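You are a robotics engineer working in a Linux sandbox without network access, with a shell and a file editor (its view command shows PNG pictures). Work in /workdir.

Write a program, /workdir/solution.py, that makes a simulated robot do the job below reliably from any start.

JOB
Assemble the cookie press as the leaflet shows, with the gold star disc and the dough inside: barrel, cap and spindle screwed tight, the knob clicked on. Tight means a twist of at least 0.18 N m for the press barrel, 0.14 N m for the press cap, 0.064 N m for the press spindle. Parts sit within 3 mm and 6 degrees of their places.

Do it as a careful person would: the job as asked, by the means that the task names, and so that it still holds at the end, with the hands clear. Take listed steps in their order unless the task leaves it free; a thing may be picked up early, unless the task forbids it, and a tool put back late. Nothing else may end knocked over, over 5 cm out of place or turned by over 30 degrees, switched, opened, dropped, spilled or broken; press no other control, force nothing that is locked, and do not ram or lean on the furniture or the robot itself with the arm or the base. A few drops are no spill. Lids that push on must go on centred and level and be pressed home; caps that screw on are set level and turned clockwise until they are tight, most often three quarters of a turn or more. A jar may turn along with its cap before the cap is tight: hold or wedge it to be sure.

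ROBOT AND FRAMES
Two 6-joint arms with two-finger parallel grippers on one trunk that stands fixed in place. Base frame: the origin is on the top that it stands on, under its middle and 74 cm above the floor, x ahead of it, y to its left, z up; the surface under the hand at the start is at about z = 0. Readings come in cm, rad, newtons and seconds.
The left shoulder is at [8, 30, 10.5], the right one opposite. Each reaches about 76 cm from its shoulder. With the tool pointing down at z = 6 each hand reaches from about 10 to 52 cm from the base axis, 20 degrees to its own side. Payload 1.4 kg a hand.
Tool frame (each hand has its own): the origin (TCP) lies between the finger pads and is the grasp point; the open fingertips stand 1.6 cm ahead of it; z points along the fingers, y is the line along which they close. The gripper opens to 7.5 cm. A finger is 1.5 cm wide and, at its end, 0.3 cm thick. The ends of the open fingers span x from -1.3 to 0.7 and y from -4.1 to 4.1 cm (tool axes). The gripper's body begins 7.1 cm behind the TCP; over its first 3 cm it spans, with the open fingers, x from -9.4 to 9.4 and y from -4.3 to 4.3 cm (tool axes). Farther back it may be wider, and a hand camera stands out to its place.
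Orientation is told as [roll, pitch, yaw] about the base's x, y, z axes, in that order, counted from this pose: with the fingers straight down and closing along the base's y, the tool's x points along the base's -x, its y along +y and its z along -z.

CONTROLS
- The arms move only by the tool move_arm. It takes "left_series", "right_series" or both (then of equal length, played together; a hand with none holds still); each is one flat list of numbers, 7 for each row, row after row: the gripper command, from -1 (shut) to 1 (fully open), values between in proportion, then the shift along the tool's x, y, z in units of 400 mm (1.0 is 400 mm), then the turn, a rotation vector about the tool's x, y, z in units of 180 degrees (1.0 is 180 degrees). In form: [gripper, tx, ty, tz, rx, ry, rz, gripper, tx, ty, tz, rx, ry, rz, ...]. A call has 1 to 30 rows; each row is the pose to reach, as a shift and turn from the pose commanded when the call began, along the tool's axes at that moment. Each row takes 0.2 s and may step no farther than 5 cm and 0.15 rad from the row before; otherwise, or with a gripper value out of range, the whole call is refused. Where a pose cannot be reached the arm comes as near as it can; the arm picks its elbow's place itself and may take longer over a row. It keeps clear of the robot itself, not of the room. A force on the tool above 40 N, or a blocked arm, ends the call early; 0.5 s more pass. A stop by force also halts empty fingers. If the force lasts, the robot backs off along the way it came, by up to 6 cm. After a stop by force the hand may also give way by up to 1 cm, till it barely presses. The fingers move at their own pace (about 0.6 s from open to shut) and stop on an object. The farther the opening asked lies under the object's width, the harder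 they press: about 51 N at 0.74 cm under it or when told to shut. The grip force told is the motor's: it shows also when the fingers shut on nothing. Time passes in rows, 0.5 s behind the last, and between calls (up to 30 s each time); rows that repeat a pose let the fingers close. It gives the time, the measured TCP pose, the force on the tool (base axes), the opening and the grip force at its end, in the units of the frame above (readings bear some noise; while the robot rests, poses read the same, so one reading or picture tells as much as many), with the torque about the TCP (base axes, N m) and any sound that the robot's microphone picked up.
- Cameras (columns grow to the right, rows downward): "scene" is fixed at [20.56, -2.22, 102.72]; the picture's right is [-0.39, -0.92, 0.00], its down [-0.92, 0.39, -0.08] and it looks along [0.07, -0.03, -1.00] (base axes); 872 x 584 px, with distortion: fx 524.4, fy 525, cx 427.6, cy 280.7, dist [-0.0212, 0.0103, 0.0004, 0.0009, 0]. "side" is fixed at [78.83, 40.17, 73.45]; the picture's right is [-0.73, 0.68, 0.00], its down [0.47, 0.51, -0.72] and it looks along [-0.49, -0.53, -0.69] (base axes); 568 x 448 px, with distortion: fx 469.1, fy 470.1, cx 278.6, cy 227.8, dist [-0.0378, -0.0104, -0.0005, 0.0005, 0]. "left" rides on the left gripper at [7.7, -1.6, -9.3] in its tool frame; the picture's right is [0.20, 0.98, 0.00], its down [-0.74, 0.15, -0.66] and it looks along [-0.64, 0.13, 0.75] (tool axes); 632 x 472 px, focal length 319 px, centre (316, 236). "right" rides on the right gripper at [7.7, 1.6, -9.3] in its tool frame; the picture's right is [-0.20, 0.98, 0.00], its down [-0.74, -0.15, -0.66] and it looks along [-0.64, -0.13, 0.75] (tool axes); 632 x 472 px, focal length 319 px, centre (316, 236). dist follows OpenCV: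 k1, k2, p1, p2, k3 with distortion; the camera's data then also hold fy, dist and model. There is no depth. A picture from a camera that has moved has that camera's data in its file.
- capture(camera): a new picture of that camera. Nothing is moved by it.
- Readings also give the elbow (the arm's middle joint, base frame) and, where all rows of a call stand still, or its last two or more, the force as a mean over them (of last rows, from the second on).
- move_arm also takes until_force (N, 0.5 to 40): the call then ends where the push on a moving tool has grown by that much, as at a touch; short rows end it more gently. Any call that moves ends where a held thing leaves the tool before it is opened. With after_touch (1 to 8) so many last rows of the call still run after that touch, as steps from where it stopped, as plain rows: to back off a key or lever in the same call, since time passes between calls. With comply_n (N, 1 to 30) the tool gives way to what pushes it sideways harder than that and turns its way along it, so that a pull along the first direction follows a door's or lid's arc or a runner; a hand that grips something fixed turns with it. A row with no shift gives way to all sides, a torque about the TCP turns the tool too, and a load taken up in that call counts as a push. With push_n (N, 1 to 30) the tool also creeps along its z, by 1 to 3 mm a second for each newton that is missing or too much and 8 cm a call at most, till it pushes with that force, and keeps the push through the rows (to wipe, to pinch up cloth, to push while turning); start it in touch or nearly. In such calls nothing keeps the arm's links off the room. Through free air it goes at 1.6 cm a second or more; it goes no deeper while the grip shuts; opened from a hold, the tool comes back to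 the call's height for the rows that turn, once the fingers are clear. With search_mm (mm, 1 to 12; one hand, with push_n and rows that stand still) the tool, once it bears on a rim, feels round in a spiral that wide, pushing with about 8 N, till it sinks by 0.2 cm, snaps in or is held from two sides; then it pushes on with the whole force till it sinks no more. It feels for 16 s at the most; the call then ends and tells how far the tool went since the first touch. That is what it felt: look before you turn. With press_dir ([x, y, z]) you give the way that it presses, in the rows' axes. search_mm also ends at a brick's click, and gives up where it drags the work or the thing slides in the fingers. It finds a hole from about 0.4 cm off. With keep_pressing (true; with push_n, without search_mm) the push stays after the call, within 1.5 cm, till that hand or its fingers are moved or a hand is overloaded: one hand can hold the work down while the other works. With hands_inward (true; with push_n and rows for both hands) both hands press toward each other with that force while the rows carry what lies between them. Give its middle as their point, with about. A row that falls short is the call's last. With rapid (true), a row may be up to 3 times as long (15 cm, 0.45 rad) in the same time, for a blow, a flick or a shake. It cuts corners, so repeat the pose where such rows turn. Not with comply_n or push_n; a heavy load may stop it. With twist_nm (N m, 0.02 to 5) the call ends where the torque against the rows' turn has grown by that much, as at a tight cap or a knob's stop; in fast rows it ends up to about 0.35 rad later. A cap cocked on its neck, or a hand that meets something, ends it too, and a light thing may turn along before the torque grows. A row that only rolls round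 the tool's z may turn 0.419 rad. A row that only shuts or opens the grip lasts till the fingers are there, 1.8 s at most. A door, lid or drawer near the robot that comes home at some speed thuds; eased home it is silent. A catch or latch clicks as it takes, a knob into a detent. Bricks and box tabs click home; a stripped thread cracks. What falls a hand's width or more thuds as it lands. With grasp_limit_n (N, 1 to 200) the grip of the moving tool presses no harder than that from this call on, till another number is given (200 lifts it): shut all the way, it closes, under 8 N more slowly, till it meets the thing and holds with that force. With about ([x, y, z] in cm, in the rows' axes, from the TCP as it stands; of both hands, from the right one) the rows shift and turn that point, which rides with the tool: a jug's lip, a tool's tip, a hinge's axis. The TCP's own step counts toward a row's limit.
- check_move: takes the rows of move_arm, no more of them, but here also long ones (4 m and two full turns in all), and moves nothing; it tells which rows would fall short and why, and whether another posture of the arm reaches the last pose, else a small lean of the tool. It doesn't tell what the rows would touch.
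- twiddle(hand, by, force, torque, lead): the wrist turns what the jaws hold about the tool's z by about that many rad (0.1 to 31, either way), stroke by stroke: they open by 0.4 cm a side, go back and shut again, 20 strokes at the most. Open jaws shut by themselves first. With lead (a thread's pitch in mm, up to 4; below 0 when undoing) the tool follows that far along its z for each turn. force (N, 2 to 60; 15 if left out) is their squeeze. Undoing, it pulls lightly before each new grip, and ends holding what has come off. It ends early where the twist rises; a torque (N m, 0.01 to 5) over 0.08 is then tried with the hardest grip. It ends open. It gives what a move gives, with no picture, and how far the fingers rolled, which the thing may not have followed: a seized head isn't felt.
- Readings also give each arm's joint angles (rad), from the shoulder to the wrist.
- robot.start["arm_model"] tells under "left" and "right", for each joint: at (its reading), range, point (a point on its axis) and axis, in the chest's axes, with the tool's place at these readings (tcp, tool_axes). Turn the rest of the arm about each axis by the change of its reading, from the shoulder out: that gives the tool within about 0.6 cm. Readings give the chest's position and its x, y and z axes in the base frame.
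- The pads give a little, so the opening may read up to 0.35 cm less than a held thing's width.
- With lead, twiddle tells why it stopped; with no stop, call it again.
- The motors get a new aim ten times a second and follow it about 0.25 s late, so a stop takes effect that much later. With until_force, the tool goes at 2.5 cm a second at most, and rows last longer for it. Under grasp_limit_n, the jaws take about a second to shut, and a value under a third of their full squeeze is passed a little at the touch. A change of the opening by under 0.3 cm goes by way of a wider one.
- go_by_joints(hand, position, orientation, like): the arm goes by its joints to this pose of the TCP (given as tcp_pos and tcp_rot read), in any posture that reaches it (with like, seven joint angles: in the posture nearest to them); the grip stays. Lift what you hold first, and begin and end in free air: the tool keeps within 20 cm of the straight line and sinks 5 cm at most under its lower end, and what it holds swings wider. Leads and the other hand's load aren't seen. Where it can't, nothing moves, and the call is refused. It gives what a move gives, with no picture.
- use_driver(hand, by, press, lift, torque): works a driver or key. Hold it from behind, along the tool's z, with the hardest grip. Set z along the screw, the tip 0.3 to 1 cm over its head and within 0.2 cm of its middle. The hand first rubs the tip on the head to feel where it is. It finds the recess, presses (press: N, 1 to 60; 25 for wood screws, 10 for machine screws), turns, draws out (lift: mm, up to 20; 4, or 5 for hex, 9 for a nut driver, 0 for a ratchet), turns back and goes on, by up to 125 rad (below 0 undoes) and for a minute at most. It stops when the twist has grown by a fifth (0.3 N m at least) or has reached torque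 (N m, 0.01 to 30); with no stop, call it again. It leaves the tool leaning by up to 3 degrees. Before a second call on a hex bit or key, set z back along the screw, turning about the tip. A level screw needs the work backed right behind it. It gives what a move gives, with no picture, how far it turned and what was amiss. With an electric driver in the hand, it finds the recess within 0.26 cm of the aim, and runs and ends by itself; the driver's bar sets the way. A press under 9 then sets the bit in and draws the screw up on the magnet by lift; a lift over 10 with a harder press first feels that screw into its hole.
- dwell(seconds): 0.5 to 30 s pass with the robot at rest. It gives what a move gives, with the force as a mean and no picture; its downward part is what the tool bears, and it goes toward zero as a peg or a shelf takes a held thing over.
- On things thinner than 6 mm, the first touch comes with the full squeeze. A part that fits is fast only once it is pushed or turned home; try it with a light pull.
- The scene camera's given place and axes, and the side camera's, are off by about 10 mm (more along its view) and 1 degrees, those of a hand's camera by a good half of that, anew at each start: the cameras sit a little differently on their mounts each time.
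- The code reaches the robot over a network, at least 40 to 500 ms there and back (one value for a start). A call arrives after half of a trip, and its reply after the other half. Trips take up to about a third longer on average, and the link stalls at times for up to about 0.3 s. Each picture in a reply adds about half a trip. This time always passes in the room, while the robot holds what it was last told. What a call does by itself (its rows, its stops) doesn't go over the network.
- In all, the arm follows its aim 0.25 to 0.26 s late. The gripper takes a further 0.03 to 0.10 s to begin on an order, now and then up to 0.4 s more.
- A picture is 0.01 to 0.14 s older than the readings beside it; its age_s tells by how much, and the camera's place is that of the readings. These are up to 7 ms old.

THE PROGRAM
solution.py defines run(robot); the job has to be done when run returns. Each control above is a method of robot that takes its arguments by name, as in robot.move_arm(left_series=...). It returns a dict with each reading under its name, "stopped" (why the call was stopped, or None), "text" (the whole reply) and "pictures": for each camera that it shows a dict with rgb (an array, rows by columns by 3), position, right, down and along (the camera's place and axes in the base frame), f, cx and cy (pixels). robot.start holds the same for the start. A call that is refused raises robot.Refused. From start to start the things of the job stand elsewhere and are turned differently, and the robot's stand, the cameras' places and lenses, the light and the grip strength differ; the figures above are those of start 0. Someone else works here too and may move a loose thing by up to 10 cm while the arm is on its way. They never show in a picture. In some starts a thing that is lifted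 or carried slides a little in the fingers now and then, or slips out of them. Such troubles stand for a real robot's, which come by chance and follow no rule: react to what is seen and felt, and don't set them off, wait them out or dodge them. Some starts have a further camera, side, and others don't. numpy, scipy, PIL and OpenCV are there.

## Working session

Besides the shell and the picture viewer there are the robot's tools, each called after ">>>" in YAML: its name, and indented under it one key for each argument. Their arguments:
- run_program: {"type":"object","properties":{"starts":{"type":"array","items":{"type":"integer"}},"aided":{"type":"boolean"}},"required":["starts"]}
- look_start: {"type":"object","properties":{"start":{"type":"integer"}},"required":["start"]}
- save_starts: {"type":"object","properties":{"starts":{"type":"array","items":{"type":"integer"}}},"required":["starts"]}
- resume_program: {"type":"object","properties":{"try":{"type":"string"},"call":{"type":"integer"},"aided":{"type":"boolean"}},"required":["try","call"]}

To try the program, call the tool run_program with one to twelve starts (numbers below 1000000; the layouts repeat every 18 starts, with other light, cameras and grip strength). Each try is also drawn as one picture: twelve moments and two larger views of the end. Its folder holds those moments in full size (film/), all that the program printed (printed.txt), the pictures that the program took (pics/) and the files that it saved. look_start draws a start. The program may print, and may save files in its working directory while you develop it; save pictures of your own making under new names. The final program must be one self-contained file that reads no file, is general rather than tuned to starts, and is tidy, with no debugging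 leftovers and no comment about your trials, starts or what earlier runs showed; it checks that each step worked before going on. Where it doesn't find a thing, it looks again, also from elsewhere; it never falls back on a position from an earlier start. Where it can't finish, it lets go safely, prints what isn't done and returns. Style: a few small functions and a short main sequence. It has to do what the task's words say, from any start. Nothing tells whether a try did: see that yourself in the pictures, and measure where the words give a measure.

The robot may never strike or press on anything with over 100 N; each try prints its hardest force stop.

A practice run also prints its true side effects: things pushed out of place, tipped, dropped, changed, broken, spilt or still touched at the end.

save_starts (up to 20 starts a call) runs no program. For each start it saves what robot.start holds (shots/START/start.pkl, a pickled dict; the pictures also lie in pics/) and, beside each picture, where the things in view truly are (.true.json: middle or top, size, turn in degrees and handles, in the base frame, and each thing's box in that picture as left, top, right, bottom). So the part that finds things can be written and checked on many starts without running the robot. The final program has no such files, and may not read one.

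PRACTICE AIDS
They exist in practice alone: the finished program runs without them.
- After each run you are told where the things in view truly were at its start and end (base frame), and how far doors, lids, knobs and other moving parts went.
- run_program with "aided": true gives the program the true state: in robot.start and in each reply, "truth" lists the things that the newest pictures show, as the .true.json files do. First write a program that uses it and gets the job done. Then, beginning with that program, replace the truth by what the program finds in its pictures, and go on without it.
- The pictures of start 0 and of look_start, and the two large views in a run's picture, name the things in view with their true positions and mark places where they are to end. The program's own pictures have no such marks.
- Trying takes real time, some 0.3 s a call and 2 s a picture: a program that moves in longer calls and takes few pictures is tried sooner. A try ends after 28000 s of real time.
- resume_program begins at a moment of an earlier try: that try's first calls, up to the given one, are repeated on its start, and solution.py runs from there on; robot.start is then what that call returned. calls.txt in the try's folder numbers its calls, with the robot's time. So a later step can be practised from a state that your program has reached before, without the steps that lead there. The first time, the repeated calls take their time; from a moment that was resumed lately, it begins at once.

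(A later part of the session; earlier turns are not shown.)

```bash
cd /workdir && cat src/4_vision.py
```

```text
# ---------------------------------------------------------------- seeing

RNG = np.random.default_rng(0)
# Mean and width of each colour's brightness, redness and yellowness, as logarithms against the board's wood.
TINT_AXES = np.array([(.5, 1, 0), (.5, -1, 1), (0, 0, -1)], "f4")
TINTS = np.array([[(-.6, .7, -.2), (.55, .33, .25)], [(.4, -.1, .3), (.4, .2, .45)], [(-.42, -.5, -.65), (.4, .22, .2)],
                  [(.3, -.23, -.32), (.45, .08, .1)], [(.15, -.04, .19), (.35, .09, .12)],
                  [(-1.1, -.18, -.3), (.45, .18, .2)], [(0, 0, 0), (.3, .08, .13)]], "f4")


class View:
    """A picture, with how the arms stood when it was taken. Pixels are complex numbers."""

    def __init__(self, picture, camera, arms):
        self.lens, self.camera = picture, camera
        self.stance = {arm: (arm.joints(), arm.read("width")) for arm in arms}
        self.error, self.doubt = np.zeros(6), np.repeat([.03, .0015], 3) if camera in arms else FIXED
        self.rgb = cv2.GaussianBlur(picture["rgb"].astype("f4"), (0, 0), .7)
        self.cover()

    def sees(self, carrier):
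        """From the tool frame of a carrier, or from the base frame, to the camera's frame."""
        T = carrier.tcp(self.stance[carrier][0]) if carrier else pose()
        if self.camera not in self.stance:
            return inv(self.camera.pose()) @ T
        if carrier is self.camera:
            return inv(carrier.eye())
        return inv(self.camera.tcp(self.stance[self.camera][0]) @ nudge(self.error) @ self.camera.eye()) @ T

    def pixels(self, points):
        k1, k2, p1, p2, k3 = map(float, self.lens.get("dist", np.zeros(5)))
        u = (points[..., 0] + 1j * points[..., 1]) / np.maximum(points[..., 2], 1e-3)
        r = np.minimum(abs(u) ** 2, 2)
        u = u * (1 + r * (k1 + r * (k2 + r * k3)) + 2 * (r < 2) * (p2 * u.real + p1 * u.imag)) + r * complex(p2, p1)
        return (u.real * self.lens["f"] + self.lens["cx"] - .5
                + 1j * (u.imag * self.lens.get("fy", self.lens["f"]) + self.lens["cy"] - .5))

    def index(self, pixels):
        rows, columns = self.sight.shape
        return np.clip(pixels.imag + .5, 0, rows - 1).astype(int), np.clip(pixels.real + .5, 0, columns - 1).astype(int)

    def cover(self):
        """Notes for each pixel how far the arms and the picture's border leave the sight free."""
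        self.sight = np.pad(np.full(np.subtract(self.rgb.shape[:2], 6), 255, "u1"), 3)
        for arm, (q, opening) in self.stance.items():
            for piece in arm.pieces(q, opening)[slice(2, 7) if arm is self.camera else slice(None)]:
                points = apply(self.sees(arm) @ inv(arm.tcp(q)), piece)
                self.hide(points, int(max(points[:, 2].min(), 0)))

    def hide(self, points, depth=0):
        """Ends the sight at this depth where it meets a convex thing, given in the camera's frame."""
        if len(u := self.pixels(points[points[:, 2] > 2])):
            rim = cv2.convexHull(np.c_[u.real, u.imag].astype("i4"))
            screen = cv2.polylines(cv2.fillConvexPoly(self.sight.copy(), rim, depth), [rim], True, depth, 4)
            self.sight = np.minimum(self.sight, screen)

    def free(self, thing, at=...):
        """Whether the sight is free as far as the thing, at these pixels."""
        if isinstance(thing, Part):
            return self.sight[at] > apply(self.sees(thing.carrier) @ thing.pose(), thing.middle)[0, 2] + thing.size
        return (self.sight[at] == 255) | isinstance(thing, Fingers)

    def outline(self, T, points, tangents):
        """Pixels and normals of edge points."""
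        u = self.pixels(apply(T, points))
        run = self.pixels(apply(T, points + .01 * tangents)) - u
        return u, 1j * run / (abs(run) + 1e-12)

    def looks(self, thing, others=()):
        """The thing's looks from here, without what other things hide."""
        sees = {carrier: self.sees(carrier) for carrier in {t.carrier for t in (thing, *others)}}
        T = sees[thing.carrier] @ thing.pose()
        points, tangents, face, colours = thing.looks(inv(T)[:3, 3])
        spots = apply(T, np.r_[points, face])
        shown = spots[:, 2] > 2
        for other in others:
            if isinstance(other, Part) and other is not thing:
                S = inv(sees[other.carrier] @ other.pose())
                rays = unit(spots) @ S[:3, :3].T
                near = norm(np.cross(rays, other.middle - S[:3, 3]), axis=1) < other.size
                if near.any():
                    shown[near] &= other.hit(S[:3, 3], rays[near])[0] > norm(spots[near], axis=1)
        edge, flat = np.split(shown, [len(points)])
        return points[edge], tangents[edge], face[flat], colours[flat]

    @functools.lru_cache(20)
    def layer(self, blur):
        """Bytes for each pixel: its likeness to each colour, and its edge (at twice the angle, to lose the sign)."""
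        if blur:
            return np.array([cv2.GaussianBlur(plane, (0, 0), blur) for plane in self.layer(0)])
        slope = sum((cv2.Sobel(plane, -1, 1, 0) + 1j * cv2.Sobel(plane, -1, 0, 1)) ** 2 for plane in cv2.split(self.rgb))
        edge = slope / (abs(slope) + 50 ** 2)
        tint = np.log((self.rgb + 3) / self.camera.wood) @ TINT_AXES
        likeness = [np.exp((tint - mean) ** 2 @ (-.5 / width ** 2)) for mean, width in TINTS]
        busy, x, y = (cv2.GaussianBlur(plane, (0, 0), 2) for plane in (abs(edge), edge.real, edge.imag))
        rough = np.minimum(3 * (busy - np.hypot(x, y)), 1)
        return np.array([np.uint8(128.5 + 127 * plane) for plane in (*likeness, rough, edge.real, edge.imag)])

    def sample(self, blur, plane, at):
        return (self.layer(blur)[(plane, *at)] - np.float32(128)) / 127

    def merit(self, thing, others=(), T=None, blur=0, count=400):
        """How well the picture bears out a thing where it is, or at each of the poses T in the camera's frame."""
        here, looks = self.sees(thing.carrier) @ thing.pose(), self.looks(thing, others)
        if min(map(len, looks)) < 8:
            return 0
        points, tangents, face, colours = (a[::len(a) // count + 1] for a in looks)
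        edge, face = (self.pixels(apply(np.float32(here if T is None else T), np.float32(a))) for a in (points, face))
        at, run = self.index(edge), self.outline(here, points, tangents)[1] ** 2
        lines = self.sample(blur, -2, at) * run.real + self.sample(blur, -1, at) * run.imag
        lines = (lines * (1 + blur / 3) - .1) * self.free(thing, at)
        middle = face.mean(-1, keepdims=True)
        around = middle + 1.3 * abs(face - middle).max(-1, keepdims=True) * np.exp(2.4j * np.arange(len(colours)))
        at = self.index(face)
        contrast = self.sample(blur, colours, at) - self.sample(blur, colours, self.index(around))
        return lines.mean(-1) + np.average(contrast * self.free(thing, at), -1, (colours != STEEL) + .01)

    def shows(self, part):
        """What share of the part is in sight."""
        ball = grid(*[[-.5, 0, .5]] * 3).T * [part.radius, part.radius, part.height] + part.middle
        return self.free(part, self.index(self.pixels(apply(self.sees(part.carrier) @ part.pose(), ball)))).mean()

    def offsets(self, u, normals, width):
        """How far along each normal the likeliest edge lies, and how clear it is."""
        s = np.arange(-int(2.5 * width + 2), int(2.5 * width + 2) + .1, .5)
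        probe = (u[:, None] + s * normals[:, None]).astype("c8")
        line = cv2.remap(self.rgb, probe.real, probe.imag, cv2.INTER_LINEAR, borderMode=cv2.BORDER_REPLICATE)
        slope = cv2.blur(norm(line[:, 2:] - line[:, :-2], axis=2), (3, 1))
        a, b, c, s = slope[:, :-2], slope[:, 1:-1], slope[:, 2:], s[2:-2]
        merit = (b >= a) * (b > c) * b / (b + 10) * np.exp(-s ** 2 / 2 / width ** 2)
        best = np.arange(len(u)), merit.argmax(1)
        offset = s[best[1]] + np.clip((a - c) / (a - 2 * b + c - 1e-6), -1, 1)[best] / 4
        return offset, (merit[best] > 0) * b[best] ** 2 / (b[best] ** 2 + 7 ** 2) / (1 + (offset / (.6 * width)) ** 2)

    def agreement(self, thing, others=()):
        """What share of the thing's edges in sight lie right on edges in the picture."""
        u, normals = self.outline(self.sees(thing.carrier) @ thing.pose(), *self.looks(thing, others)[:2])
        shown = self.free(thing, self.index(u))
        return self.offsets(u[shown], normals[shown], 1.5)[1].sum() / (shown.sum() + 5) if shown.any() else 0


def varied(owner, changes, measure):
    """What measure() gives for each of these changes to the owner's error."""
    error = owner.error
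    owner.error = error + changes
    result = np.broadcast_to(measure(), (len(changes), 4, 4))
    owner.error = error
    return result


def search(views, things, owner, spread, others=(), count=400):
    """Tries changes to the owner's error at random, ever finer, and keeps the one at which the things match best."""
    start, best = owner.error, np.zeros((1, len(spread)))
    for scale in 1.3 * .6 ** np.arange(12):
        tries = np.r_[best, RNG.choice(best, count if len(best) > 1 else 4 * count)]
        tries[len(best):] += scale * RNG.normal(size=tries[len(best):].shape)
        seen = {(v, t): varied(owner, (tries - best[0]) @ spread, lambda: v.sees(t.carrier) @ t.pose())
                for v in views for t in things}
        sweep = np.median([unit(apply(T, t.middle)).std(0).max() * v.lens["f"] for (v, t), T in seen.items()])
        blur = 2 ** int(np.log2(np.clip(sweep / 2, 1, 8)))
        merit = sum(v.merit(t, others, T, blur, 70) for (v, t), T in seen.items()) - .003 * (tries ** 2).sum(1)
        best = tries[np.argsort(-merit)[:8]]
        owner.error = start + best[0] @ spread
        if sweep < 2.5:
            break


def adjust(views, things, cameras=(), others=(), widths=(4, 3, 2, 1.5, 1, 1)):
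    """Least squares: moves the things and cameras till the things' edges lie on those in the pictures."""
    owners = [*views, *things, *cameras]
    doubt = np.concatenate([owner.doubt for owner in owners])
    slots = dict(zip(owners, np.split(np.arange(len(doubt)), np.cumsum([len(owner.doubt) for owner in owners]))))
    looks = {}
    for step, width in enumerate(widths):
        H, g = np.eye(len(doubt)), -np.concatenate([owner.error for owner in owners]) / doubt
        places = {t: (t.pose(), varied(t, 1e-3 * np.diag(t.doubt), t.pose)) for t in things}
        for view, carrier in itertools.product(views, {thing.carrier for thing in things}):
            movers = [view] + [view.camera] * (view.camera in cameras)
            C = view.sees(carrier)
            moved = np.concatenate([varied(m, 1e-3 * np.diag(m.doubt), lambda: view.sees(carrier)) for m in movers])
            for thing in things:
                if thing.carrier is not carrier or isinstance(thing, Fingers) and carrier is not view.camera:
                    continue
                if step % 3 == 0:
                    looks[view, thing] = view.looks(thing, [*things, *others])[:2]
                place, shifted = places[thing]
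                u, normals = view.outline(C @ place, *looks[view, thing])
                shown = view.free(thing, view.index(u))
                if shown.any():
                    points, u, normals = looks[view, thing][0][shown], u[shown], normals[shown]
                    offset, weight = view.offsets(u, normals, width)
                    weight *= min(2 * weight.mean(), 1) ** 2
                    J = ((view.pixels(apply(np.r_[moved @ place, C @ shifted], points)) - u) / normals).real / 1e-3
                    k = np.concatenate([slots[owner] for owner in (*movers, thing)])
                    H[np.ix_(k, k)] += J * weight @ J.T / width ** 2
                    g[k] += J * weight @ offset / width ** 2
        change = np.linalg.solve(H, g) * doubt
        for owner in owners:
            owner.error = owner.error + change[slots[owner]]
    for owner in (*things, *cameras):
        owner.spread = np.linalg.cholesky(inv(H)[np.ix_(slots[owner], slots[owner])]).T * owner.doubt


def certainty(part, views, others=()):
    """The part's mean match in the views that show it."""
    views = [view for view in views if view.shows(part)]
    return sum(view.merit(part, others) for view in views) / max(sum(view.shows(part) for view in views), .7)


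def sightings(part, view, board, perch, tilts):
    """Copies of the part at the places where it most likely rests."""
    busy = cv2.blur(norm(view.layer(1)[-2:] / 128 - 1, axis=0) ** 2 * view.free(board), (41, 41)) * view.free(board)
    found = {}
    for x, y in grid([20, 37, 54], np.arange(-33, 40, 17)).T:
        spots = grid(x + np.arange(-8.5, 8.5, .4), y + np.arange(-8.5, 8.5, .4), [perch]).T
        spots[:, 2] += BOARD[2] * (board.beyond(spots) < 0)
        spots = pose(spots[busy[view.index(view.pixels(apply(view.sees(None), spots + part.middle)))] > .006])
        for tilt in np.radians(tilts if len(spots) else []):
            for T in about(Z, np.arange(0, .1 + 6.1 * (0 < tilt < 3), .25)) @ about(Y, tilt) @ pose(-part.middle):
                guess, T = copy.copy(part), along(Z, -part.lowest(T)) @ T
                guess.put(pose([x, y, 0]) @ T, RESTING)
                merit = view.merit(guess, T=view.sees(None) @ spots @ T, blur=2, count=60)
                guess.place = spots[np.argmax(merit)] @ T
                if np.max(merit) > found.get((x, y, tilt), [0])[0]:
                    found[x, y, tilt] = np.max(merit), guess
    found = sorted(found.values(), key=lambda f: -f[0])[:3 * len(tilts)]
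    return [guess for merit, guess in found if merit > .6 * found[0][0]]


def leanings(part, view, board, anyhow):
    """The ways in which a part may rest. Near the board's rim: beside it, on it, or leaning down from it."""
    if not board.at_rim(part):
        return [part] + [Part(part.name, part.pose(), LOOSE)] * anyhow
    centre = part.centre()
    rim = np.cross(Z, unit(board.beyond(centre + .01 * np.eye(3)) - board.beyond(centre)))
    ray = inv(view.sees(None))[:3, 3] - centre
    guesses = [copy.copy(part) for _ in range(4)]
    for guess, lean, level in zip(guesses, (0, 0, .2, .45), (0, BOARD[2], 0, 0)):
        T = pose(centre, lean * rim) @ pose(-centre) @ part.pose()
        guess.put(along(ray / ray[2], level - part.lowest(T)) @ T, LOOSE / [1, 1, 2, 2, 2, 1] if lean else RESTING)
    return guesses


def find(part, views, board, others, perch, anyhow=False):
    """The best guess at a part that the first view suggests and all views bear out, and how certain it is."""
    first = copy.copy(views[0])
    for other in others:
        first.hide(apply(first.sees(other.carrier) @ other.pose(), first.looks(other)[0]))
    often, seldom = TILTS[part.name]
    seen, ranked = sightings(part, first, board, perch, often + seldom * anyhow), [(0, part)]
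    for guess in [g for one in seen for g in leanings(one, first, board, anyhow)]:
        near = sorted(views[1:], key=lambda v: norm(apply(v.sees(None), guess.centre())) / (v.shows(guess) + .01))
        search([first, *near[:2]], [guess], guess, np.diag(guess.doubt * .4), others, 150)
        adjust([first, *near[:6]], [guess], others=others, widths=(3, 2, 1))
        if all(other.gap(guess.centre()) > .5 for other in others):
            ranked.append((certainty(guess, [first, *near[:6]], others) - .06 * (guess.doubt is not RESTING), guess))
    find.ranked = ranked  # DEV
    return max(ranked, key=lambda r: r[0])


def learn_wood(camera, views, board):
    """Colours are judged against the board's, as this camera sees it."""
    spots = [(view, view.index(view.pixels(apply(view.sees(None) @ board.pose(), view.looks(board)[2]))))
             for view in views if view.camera is camera]
    camera.wood = np.median(np.vstack([view.rgb[at][view.free(board, at)] for view, at in spots]), 0)
    View.layer.cache_clear()


def landmarks(views, board):
    """Finds the board in the first view, and the parts that this view alone shows plainly."""
    search(views[:1], [board], board, np.diag([5, 4, 0, 0, 0, .08]))
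    for camera in {view.camera for view in views}:
        learn_wood(camera, views, board)
    adjust(views[:1], [board])
    marks = []
    for name in list(TILTS)[:7]:
        merit, part = find(Part(name), views[:1], board, marks, Part(name).perch())
        marks += [part] * int(merit > .7)
    return marks


def calibrate(views, board, marks):
    """Finds the true places of cameras and arms, taking in one view after the other. Gives the views that fit."""
    for mark in marks:
        mark.put(mark.pose(), LOOSE * [2, 2, 1, 1, 1, 1] if board.at_rim(mark) else RESTING * [2, 2, 9, 1, 1, 1])
    things, cameras, used = [board, *marks], [views[0].camera], views[:1]
    for view in sorted(views[1:], key=lambda view: -sum(map(view.shows, marks))):
        camera, view.error = view.camera, np.zeros(6)
        new = camera not in cameras
        cameras += [camera] * new
        if isinstance(camera, Arm):
            if new:
                things.append(Fingers(pose(), FIXED, camera))
                own, camera.error = [v for v in views if v.camera is camera][:3], 0 * camera.error
                search(own, things[-1:], camera, np.diag(camera.doubt)[18:])
                adjust(own, things[-1:], [camera])
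            swung = varied(camera, camera.spread, lambda: inv(view.sees(None)))
            spread = unpose(camera.eye() @ view.sees(None) @ swung @ inv(camera.eye()))
            view.cover()
            search([view], [board, *marks], view, np.r_[spread, np.eye(3, 6) * (1 if new else .1)])
        else:
            search([view], [board, *marks], camera, np.diag(camera.doubt))
        used.append(view)
        adjust(used, things, cameras, widths=(4, 2.5, 1.5))
        if norm(view.error / view.doubt) > 6:
            used.pop()
            adjust(used, things, cameras, widths=(4, 2.5, 1.5))
    for view in used:
        view.cover()
    return used
```

```bash
cd /workdir && cat src/5_bench.py
```

```text
# ---------------------------------------------------------------- knowing the bench

# Postures of the right arm, high over the bench and unlike each other, from which its camera looks around.
OUTLOOKS = np.array([[.1, -.1, -.1, 0, .5, 1.1], [.15, -.9, .4, -.2, .4, .7], [.1, 0, 0, -.3, .7, -1.2],
                     [.5, .4, -.9, .1, .1, -1.9], [1, .1, -.4, .1, -.3, -.7], [1.4, .3, -.4, .1, -.6, 1.6],
                     [1.3, -.2, .2, -.7, -.7, 1.6], [.3, -.2, .2, -.8, .6, 1.9]])
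MARGINS = [.4, .8, .1, .1, .4, .4, .6, 1, 1.5, 2, 2, .3]  # around each of the arm's pieces, and around its load
TABLE_END = 42.5                                          # from the board's middle to the wall
STILL = np.array([.3, .3, .05, .004, .004, .05])
FACING = np.array([.3, .3, .3, .004, .004, .05])  # measured against a held part, it takes on the arm's error
HELD = np.array([.4, .04, .4, .02, .15, .02])


class Bench:
    """Where everything is, and how the arms get about between it."""

    def __init__(self, robot):
        self.link, self.board = Link(robot), Board()
        self.arms = [Arm(self.link, "right"), Arm(self.link, "left")]
        self.fixed = []
        for name in ("scene", "side"):
            if name in robot.start["pictures"]:
                self.fixed.append(Thing(told_pose(robot.start["pictures"][name]), np.repeat([1.3, .017], 3)))
                self.fixed[-1].name = name
        self.parts, self.lost, self.fittings = {name: Part(name) for name in TILTS}, set(TILTS), []
        self.whim = .1  # how much chance there is in the choice of a grasp

    def other(self, arm):
        return self.arms[arm is self.arms[0]]

    def look(self, *cameras):
        self.link.do("dwell", seconds=.5)
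        views = []
        for camera in cameras:
            picture = self.link.robot.capture(camera=camera.name)["pictures"][camera.name]
            if camera in self.arms and camera.mount is None:
                camera.mount = inv(camera.read_pose()) @ told_pose(picture)
            views.append(View(picture, camera, self.arms))
        return views

    def survey(self):
        """Lifts the arms clear and looks all around."""
        for arm in self.arms:
            arm.renew_aim()
            x, y, _ = chain(arm.aim)[-1][:3, 3]
            arm.move(route([arm.aim, *joint_angles(pose([(x, y, 14), (x, y, 18)], [0 * Y, -.2 * Y]) @ DOWN), PARK]))
        views = self.look(*self.fixed)
        for arm in self.arms:
            for q in OUTLOOKS * arm.mirror:
                arm.move(route([arm.aim, (arm.aim + q) / 2 - [0, .05, .1, 0, 0, 0], q]))
                views += self.look(arm)
            arm.move(route([arm.aim, PARK]))
        self.learn(views)

    def learn(self, views):
        """Finds the errors of arms and cameras, and the parts."""
        self.fixed[0].wood = np.float32([150, 110, 75])
        views = calibrate(views, self.board, landmarks(views, self.board))
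        self.seek(views, anyhow=False)
        things = [self.board, *self.known(), *(Fingers(pose(), FIXED, arm) for arm in self.arms)]
        adjust(views, things, self.fixed + self.arms, widths=(3, 2, 1.5, 1, 1, 1))
        note('learned', len(views), np.array([np.mean([v.agreement(t, things) for t in self.obstacles() if v.shows(t) > .9] + [v.agreement(self.board, things)]) for v in views]))  # DEV
        self.fittings = [Part(name, self.board.pose() @ pose([x, y, BOARD[2]])) for name, x, y in FITTINGS]

    def seek(self, views, anyhow=True):
        """Looks for the lost parts in the first view, resting anyhow or only in their usual ways."""
        for name in sorted(self.lost, key=list(TILTS).index):
            part = self.parts[name]
            merit, guess = max((find(part, views, self.board, self.known(), perch, anyhow)
                                for perch in {part.perch(), part.perch() * (not anyhow)}), key=lambda f: f[0])
            note('seek', name, merit, guess.centre(), guess.pose()[:3, 2])  # DEV
            floats = anyhow and self.room(apply(guess.pose(), guess.skin()), self.obstacles(part)).min() > .7
            if merit > (.68 if name in ("spindle", "knob") else .48) + .25 * floats:
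                part.put(guess.pose(), guess.doubt)
                self.lost.remove(name)

    def park(self):
        """Takes the arms out of the way, first the one that has less far to go."""
        first, second = sorted(self.arms, key=lambda arm: norm(arm.joints() - PARK))
        with contextlib.suppress(Trouble):
            self.travel(first, PARK)
        self.travel(second, PARK)
        self.travel(first, PARK)

    def take_stock(self):
        """Checks where the parts are, and looks for those that have moved."""
        self.park()
        for arm in self.arms:
            arm.renew_aim()
        views = self.look(*self.fixed)
        for name, part in self.parts.items():
            if not part.carrier and views[0].shows(part) > .7 and self.refit(views, copy.copy(part)) < .35:
                self.lost.add(name)
        for outlooks in OUTLOOKS[3:5], OUTLOOKS[:2]:
            if self.lost:
                for arm in self.arms:
                    for q in outlooks * arm.mirror:
                        if not arm.held and self.clearance(arm, q[None], 7.5) > 2:
                            self.travel(arm, q)
                            views += self.look(arm)
                    self.travel(arm, PARK)
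                self.seek(views)
        for first in range(1, len(views)):
            self.seek(views[first:] + views[:first])

    def refit(self, views, *parts):
        """Corrects the poses of parts that are about where they were thought to be. Gives the least certainty."""
        before, fits = [part.pose() for part in parts], []
        others = [other for other in self.known() if other.name not in [part.name for part in parts]] + list(parts)
        standing = STILL if len(parts) == 1 else FACING
        for breadth in 0, .5, 1, 3:
            for view in views:
                view.error = np.zeros(6)
            for part, T in zip(parts, before):
                own = part.carrier in [view.camera for view in views]
                aslant = part.carrier or self.board.at_rim(part) or .1 < norm(T[:2, 2]) < .95
                part.put(T, HELD if own else LOOSE / 5 if aslant else standing, part.carrier)
                if breadth:
                    search(views, [part], part, np.diag(breadth * part.doubt), others, 150)
            adjust(views, parts, others=others)
            fits.append((np.mean([view.agreement(part, others) for view in views for part in parts]) - .02 * breadth,
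                         min(certainty(part, views, others) for part in parts), [part.pose() for part in parts]))
            shifted = max(norm(part.error[:3]) for part in parts) > .17
            if max(fit[0] for fit in fits) > (.4 if breadth == 1 else .9 if len(parts) > 1 else .63 if shifted else .5):
                break
        note('fits', np.array([fit[:2] for fit in fits]).ravel(), level=1 + (views[0].camera in self.fixed))  # DEV
        _, merit, after = max(fits, key=lambda fit: fit[0] + fit[1] / 2)
        for part, T, S in zip(parts, before, after):
            part.put(aligned(pose(S[:3, 3] - T[:3, 3]) @ T, S[:3, 2]), part.doubt, part.carrier)
        return merit

    def upright(self, part):
        """The pose in which the part would stand where it is."""
        return pose([*part.pose()[:2, 3], BOARD[2] * (self.board.beyond(part.centre())[0] < 0)])

    def room(self, points, obstacles):
        """How far the points are from table, board, wall, leaflet, camera pole and the obstacles."""
        x, y, z = np.moveaxis(apply(inv(self.board.pose()), points), -1, 0)
        room = np.min([z, np.maximum(self.board.beyond(points), z - BOARD[2]), y + TABLE_END,
                       .8 * (BOARD[0] + 1.5 - x) + .45 * z, norm(points[..., :2], axis=-1) - 5.5], 0)
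        for thing in obstacles:
            near = norm(points - thing.centre(), axis=-1) < thing.size + 8
            if near.any():
                room[near] = np.minimum(room[near], thing.gap(points[near]))
        return room

    def obstacles(self, *ignored):
        """What to keep clear of. A lost part may yet be where it was last seen."""
        return [part for part in (*self.parts.values(), *self.fittings) if part not in ignored]

    def known(self):
        return [part for name, part in self.parts.items() if name not in self.lost]

    def clearance(self, arm, q, opening, ignored=()):
        """How much room the arm has to spare in each of these postures."""
        other, frames, pieces = self.other(arm), arm.frames(q), arm.pieces(q, opening)
        if arm.held and arm.held not in ignored:
            pieces.append(apply(frames[5] @ arm.held.pose(), arm.held.skin()))
        obstacles = self.obstacles(arm.held, *ignored) + ([] if other in ignored else other.lumps())
        room = self.room(np.hstack(pieces), obstacles)
        room -= np.repeat(MARGINS[:len(pieces)], [piece.shape[1] for piece in pieces])
        hand = np.hstack(pieces[:8] + pieces[11:])
        own = [(inv(frames[0]) @ frames[4])[:, 0, 3] - .5]  # over the first joint's axis, the wrist would flip
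        for frame, length, radius in (frames[0] @ along(X, -1.5), 10.5, 8), (frames[1], 26.4, 5.5):
            p = apply(inv(frame), hand)
            own.append(norm(p - np.clip(p * Z, -length, 0), axis=2).min(1) - radius)
        return np.min([room.min(1), *own], 0)

    def cost(self, arm, poses, opening, ignored=()):
        """How awkward each tool pose is: infinite where it is out of reach or too close to something."""
        q, room = arm.solve(poses), np.zeros(poses.shape[:-2])
        if (reached := slack(q) > 0).any():
            room[reached] = self.clearance(arm, q[reached], opening, ignored)
        return np.where(room > 0, 2 * np.exp(-abs(room) / .8) + 5 * np.exp(-abs(slack(q)) / .07), np.inf)

    def travel(self, arm, *goals):
        """Takes the arm to the first of these sets of joint angles to which there is a way."""
        if goals and abs(goals[0] - arm.joints()).max() < .025:
            return
        for goal in goals:
            if way := self.way(arm, goal):
                return arm.move(route([arm.aim, *way + arm.bias]))
        raise Trouble(f"the {arm.name} arm has no clear way")

    def way(self, arm, goal):
        """The corners of the shortest clear way to these joint angles that it finds, if any."""
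        ends, opening = np.array([arm.joints(), np.clip(goal, LOWEST, HIGHEST)]), arm.read("width")
        spots, spare = arm.tcp(ends)[:, None, :3, 3], self.clearance(arm, ends, opening)[:, None]

        def stops(q):
            raised = arm.solve(along(Z, np.array([0, 3, 7, 12, 18])) @ arm.tcp(q))
            tucked = q + (PARK - q) * [0, 1, 1, 1, 1, 0] * np.c_[[.25, .6, 1]]
            found = np.r_[raised[raised[:, 2] > LOWEST[2]], tucked, np.r_[tucked, tucked] + RNG.normal(0, .25, (6, 6))]
            return map(tuple, [*np.clip(found, LOWEST, HIGHEST), PARK])

        @functools.cache
        def width(a, b):
            """The least room on the way from a to b, apart from what the two ends force on it."""
            q = route(np.array([a, b]), 2, .15)
            room = self.clearance(arm, q, opening)
            return room[room < (spare + .3 * norm(arm.tcp(q)[:, :3, 3] - spots, axis=2)).min(0) - .2].min(initial=9)

        ways = sorted(itertools.product([tuple(ends[0])], stops(ends[0]), stops(ends[1]), [tuple(ends[1])]),
                      key=lambda way: norm(np.diff(way, axis=0) * [3, 3, 3, 2, 2, 1], axis=1).sum())
        for wanted, way in itertools.product((2.5, 1, min(.2, spare.min() - .1)), ways):
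            if all(width(way[i], way[i + 1]) > wanted for i in (0, 2, 1)):
                return way[1:]

    def watch(self, arm, point, wanted, ignored=()):
        """Brings the hand's camera to look down at a point at about the wanted slope, across the other hand's view."""
        other = self.other(arm)
        bearing, slope, away, roll, aside = RNG.uniform([0, .15, 18, 0, -.5], [6.3, 1.4, 35, 6.3, .5], (30000, 5)).T
        rays = pose(point) @ about(Z, bearing) @ about(Y, slope + np.pi / 2)
        poses = rays @ along(Z, -away) @ about(Z, roll) @ about(X, -.25 - .4 * abs(aside))
        poses = poses @ about(Y, aside) @ inv(arm.eye())
        across = abs(np.cross(rays[:, :3, 2], unit(point - (other.tcp() @ other.eye())[:3, 3]))[:, 2])
        q = arm.solve(poses)
        wish = away / 12 + abs(aside) - 2 * across * (wanted < 1) + 2 * abs(slope - wanted) + norm(q - PARK, axis=1) / 4
        goals, obstacles = [], self.obstacles(*ignored) + other.lumps()
        batches = np.array_split(best(np.where(slack(q) > .1, wish, np.inf), 5000), 25)
        for margin, few in itertools.product((1.3, .4), batches):
            if len(goals) < 8:
                few = few[self.room(apply(rays[few], np.outer(-np.arange(5, 19), Z)), obstacles).min(1) > margin + .2]
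                goals.extend(q[few][self.clearance(arm, q[few], 7.5) > margin] if len(few) else [])
        self.travel(arm, *goals[::len(goals) // 10 + 1])
        if arm.opening < 7.5:
            arm.grip(7.5)

    def free_spots(self, part, span):
        """Upright poses for the part on the bare table or board, handy for both arms, the best first."""
        spots = grid(np.arange(15, 40), np.arange(-20, 21), [5]).T
        rim = self.board.beyond(spots)
        space = np.min([thing.gap(spots - 2.5 * Z) - thing.height / 4 for thing in self.obstacles(part)], 0)
        cost = 6 * np.exp((span - space) / 3.5) + norm((spots[:, :2] - [24, -3]) / [8, 8], axis=1) ** 2
        cost += sum(np.exp(10 - norm(spots - arm.foot[:3, 3], axis=1) / 2.3) for arm in self.arms)
        cost[(abs(rim) < span + 1.5) | (space < span)] = np.inf
        spots[:, 2], found = BOARD[2] * (rim < 0), []
        while len(found) < 5 and cost.min() < np.inf:
            found.append(pose(spots[cost.argmin()]))
            cost[norm(spots - found[-1][:3, 3], axis=1) < 5] = np.inf
        return found
```

```bash
cd /workdir && cat src/6_skills.py
```

```text
# ---------------------------------------------------------------- handling parts

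# Where the pads meet a part, how far ahead of the TCP that is, how wide it is there, and how far the tool may lean.
Grasp = namedtuple("Grasp", "height depth width leans")
Plan = namedtuple("Plan", "cost arm grasp tool")
Goal = namedtuple("Goal", "pose rise")  # where a part is to be let go, and from how far above it is lowered
NO_PLAN = Plan(np.inf, None, None, None)
FROM_ABOVE, FROM_ASIDE, FROM_BELOW = (0, 15, -15, 25, -30, 35, 50, -50), (65, -65, 80, -80, 95, -95), (145, 180, -145)
GRASPS = {"foot": [Grasp(2.4, .75, 6, FROM_ABOVE)],
          "disc": [Grasp(.17, 1.3, 4.86, (0, 10, 20)), Grasp(.3, 1.55, 4.86, (0, 10, -10))],
          "seal": [Grasp(.2, 1.3, 4.88, (0, 10, 20)), Grasp(.3, 1.55, 4.88, (0, 10, -10))],
          "barrel": [Grasp(9.7, .2, 4.94, FROM_ABOVE + FROM_ASIDE), Grasp(6.5, .3, 4.94, FROM_ASIDE + (125,))],
          "dough": [Grasp(7.1, .7, 3.7, FROM_ABOVE + FROM_ASIDE), Grasp(4, .5, 3.7, FROM_ASIDE)],
          "piston": [Grasp(2.55, .95, 1.58, FROM_ABOVE), Grasp(.7, 1.15, 4.2, FROM_ABOVE + FROM_ASIDE + FROM_BELOW)],
          "cap": [Grasp(1, .9, 5.9, FROM_ABOVE + FROM_ASIDE + FROM_BELOW), Grasp(2.5, 1.1, 2.4, FROM_ABOVE)],
          "spindle": [Grasp(6.5, .85, 2.33, FROM_ABOVE + FROM_ASIDE), Grasp(3.8, 1.1, 1, FROM_ASIDE)],
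          "knob": [Grasp(1.7, .85, 3.72, FROM_ABOVE + FROM_ASIDE + FROM_BELOW)]}
SQUEEZE = {"foot": 30, "disc": 15, "seal": 15, "barrel": 35, "dough": 12, "piston": 25, "cap": 30, "spindle": 35,
           "knob": 40}
AROUND = about(Z, -np.arange(36) * np.pi / 18)  # clockwise, seen from above
BACK = along(Z, -4.5)


def cheapest(plans):
    return min([NO_PLAN, *plans], key=lambda plan: plan.cost)


def turns(part):
    """The turns that leave a part as it is."""
    return np.r_[AROUND, AROUND @ pose(part.height * Z, np.pi * X)] if part.name == "dough" else AROUND


def tools(grasp, lean, sides=AROUND):
    """Poses of the tool on all sides of a part, in the part's frame."""
    return sides @ along(Z, grasp.height) @ about(Y, -np.radians(lean)) @ DOWN @ along(Z, -grasp.depth)


def gape(width):
    return min(width + 1.8, 7.5)


def grasp_costs(bench, arm, part, place, tool, width, ignored=()):
    """What it costs to come to the part at this place with the tool so, or to leave it there."""
    hand = np.vstack([points for _, points in hull(width + .5, arm.mirror[0])[:7]])
    if part.gap(apply(part.world() @ tool[0], hand)).min() < 0:
        return np.full(len(tool), np.inf)
    poses = np.array([place @ tool, arm.ease(place @ tool @ BACK)])
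    cost = bench.cost(arm, poses, gape(width), (part, *ignored)).mean(0)
    if part.carrier:
        return np.maximum(cost, bench.cost(arm, poses[0], width, [part]))
    return np.where(bench.cost(arm, poses[0], width + .8, (part, *ignored)) < np.inf, cost, np.inf)


def setting_costs(bench, arm, part, goal, tool, width):
    """What it costs to lower the part onto the goal with the tool so, and to let go."""
    tool = goal.pose @ tool
    poses = np.array([tool, along(Z, goal.rise) @ tool, arm.ease(tool @ BACK)])
    return bench.cost(arm, poses, width + .8, (part, bench.other(arm))).max(0)


def plan_fetch(bench, part, goals):
    """The best way for a free hand to take a part such that it can set it on a goal, the earliest possible."""
    ways = []
    for arm, (rank, grasp) in itertools.product(bench.arms, enumerate(GRASPS[part.name])):
        for lean in () if arm.held else grasp.leans:
            tool = tools(grasp, lean, turns(part))
            cost = grasp_costs(bench, arm, part, part.world(), tool, grasp.width)
            cost += bench.whim * (RNG.random() + RNG.random(len(tool)))
            if cost.min() < np.inf:
                ways.append(Plan(cost.min() + rank + abs(lean) / 50, arm, grasp, tool[cost.argmin()]))
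    for goal in goals:
        costs = [setting_costs(bench, way.arm, part, goal, turns(part) @ way.tool, way.grasp.width).min() if goal else 0
                 for way in ways]
        if (plan := cheapest(way._replace(cost=way.cost + c) for way, c in zip(ways, costs) if c < 4)).arm:
            note('plan', part.name, 'goal', [g is goal for g in goals].index(True), 'of', len(goals), plan.cost)  # DEV
            return plan
    return NO_PLAN


def close_on(bench, part, plan, force):
    """Brings the hand to a part, looks at it from close by, and closes the fingers on it."""
    arm = plan.arm
    arm.grip(gape(plan.grasp.width))
    bench.travel(arm, arm.solve(arm.ease(part.world() @ plan.tool @ BACK)))
    if bench.refit(bench.look(arm), part) < .15:
        bench.lost |= set() if part.carrier else {part.name}
        raise Trouble(f"the {part.name} is not where I saw it")
    T = part.world() @ plan.tool
    arm.glide(T @ along(Z, -3))
    arm.settle(T)
    if norm((arm.tcp() - T)[:3, 3]) > .6:
        raise Trouble(f"the hand does not get to the {part.name}")
    if bench.room(part.centre()[None], []) < .6:  # what lies flat is taken with the fingertips on the table
        arm.move(arm.rows(along(Z, -np.linspace(0, .4, 6)) @ T, -Z))
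    arm.grip(0, force)
    if not -.45 < arm.read("width") - plan.grasp.width < .2:
        raise Trouble(f"the fingers missed the {part.name}")


def pick_up(bench, part, plan):
    """Takes a part from where it rests, or from the other hand."""
    arm, giver = plan.arm, part.carrier
    close_on(bench, part, plan, SQUEEZE[part.name])
    height = apply(plan.tool, plan.grasp.depth * Z)[0, 2]
    held = inv(arm.tcp()) @ part.world() @ along(Z, height)
    held = aligned(along(Y, -held[1, 3]) @ held, unit(held[:3, 2] * [1, 0, 1]))
    part.put(held @ along(Z, -height), HELD, arm)
    arm.held = part
    if giver:
        giver.held = None
        let_go(giver)
        bench.travel(giver, PARK)
    else:
        arm.glide(along(Z, 2) @ arm.tcp())
    if bench.refit(bench.look(arm), part) < .2 or arm.read("width") < plan.grasp.width - .8:
        raise Trouble(f"the {part.name} does not sit in the fingers")


def let_go(arm):
    """Opens the fingers a little and draws them back."""
    if arm.held:
        arm.held.put(arm.held.world(), LOOSE)
    arm.held = None
    arm.grip(min(arm.read("width") + 1.1, 7.5))
    arm.bias = np.clip(arm.bias, -.005, .005)
    arm.glide(arm.tcp() @ BACK)


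def offer(bench, part, goals):
    """Holds a part out to the other hand. Gives a plan by which that takes it in a grip that suits a goal."""
    arm = part.carrier
    height, heading, slope, roll = grid([18, 24], [-.7, 0, .7], [1.57, 1.1], [-1.57, -.8, 0, .8, 1.57])
    poses = along(Z, height) @ pose(27 * X) @ about(Z, heading + arm.mirror[0] * np.pi / 2) @ about(Y, -slope)
    poses = poses @ DOWN @ about(Z, roll)
    cost = bench.cost(arm, poses, 7.5) + RNG.uniform(0, .3, len(poses)) + abs(heading) / 2 + height / 30
    for wanted, T in itertools.product([goals[:3], [None]], poses[best(cost, 15)]):
        with arm.supposed_at(T):
            plan = plan_fetch(bench, part, wanted)
        if plan.arm:
            bench.travel(arm, arm.solve(T))
            bench.refit(bench.look(arm), part)
            return plan
    return NO_PLAN


def carry(bench, part, goals):
    """Takes a part and carries it over the first goal that it can. Gives that goal."""
    for _ in range(4):
        for goal in goals if (arm := part.carrier) else ():
            cost = setting_costs(bench, arm, part, goal, turns(part) @ inv(part.pose()), arm.read("width"))
            if cost.min() < np.inf:
                turn = turns(part)[np.argmin(cost + bench.whim / 2 * RNG.random(len(cost)))]
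                part.put(part.pose() @ inv(turn), HELD, arm)
                bench.travel(arm, arm.solve(along(Z, goal.rise) @ goal.pose @ inv(part.pose())))
                return goal
        plan = offer(bench, part, goals) if arm else plan_fetch(bench, part, [*goals, None])
        if not plan.arm:
            break
        pick_up(bench, part, plan)
    raise Trouble(f"I find no way to handle the {part.name}")


def lower(arm, T, force):
    """Lowers the tool to T, ends with a light push, and relaxes where it has got to."""
    drop = max(arm.tcp()[2, 3] - T[2, 3], 0)
    heights = drop * (1 - np.linspace(0, 1, 8 + int(3 * drop)) ** 2)
    push = np.outer(np.r_[0 * heights, np.ones(4)], -force * Z)
    arm.move(arm.rows(along(Z, np.r_[heights, np.zeros(4)]) @ T, push))
    if force:
        arm.glide(arm.tcp())


def set_down(bench, part, haven):
    """Puts down a part that is held above a haven."""
    arm = part.carrier
    bench.refit(bench.look(arm), part)
    lower(arm, along(Z, -.3) @ haven.pose @ inv(part.pose()), 3)
    let_go(arm)
    part.put(bench.upright(part) if haven.pose[2, 2] > .5 else part.pose(), STILL)
    if bench.refit(bench.look(arm), part) < .3:
        bench.lost.add(part.name)
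        raise Trouble(f"the {part.name} does not rest where I put it")


def havens(bench, part):
    """Goals at which a part can be put down: upright or, at need, a long one lying and a squat one on its edge."""
    spots = bench.free_spots(part, part.radius) * (part.name != "spindle")
    if part.height > 4:
        lying = about(Z, [-.7, .7]) @ about(Y, np.radians(TILTS[part.name][0][1])) @ pose(-part.middle)
        spots += [spot @ along(Z, -part.lowest(T)) @ T for spot in bench.free_spots(part, part.size)[:3] for T in lying]
    elif spots and part.name != "knob":
        spots.extend(spots[0] @ AROUND[::6] @ pose(part.radius / 2 * Z, np.pi / 6 * Y))
    return [Goal(along(Z, .3) @ spot, 1.7) for spot in spots]


def put_handy(bench, part):
    """Stands a part where both hands can work at it."""
    set_down(bench, part, carry(bench, part, havens(bench, part)))


def free_hands(bench):
    """After a mishap: notes what has slipped out, and gets the hands clear of what they were at."""
    bench.link.do("dwell", seconds=1)
    for arm in bench.arms:
        if arm.held:
            arm.grip(0, SQUEEZE[arm.held.name])
        if arm.held and arm.read("width") < .5:
            bench.lost.add(arm.held.name)
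            arm.held.put(pose(), LOOSE)
            arm.held = None
        if arm.opening == 0 and not arm.held and arm.read("width") > .5:
            let_go(arm)
```

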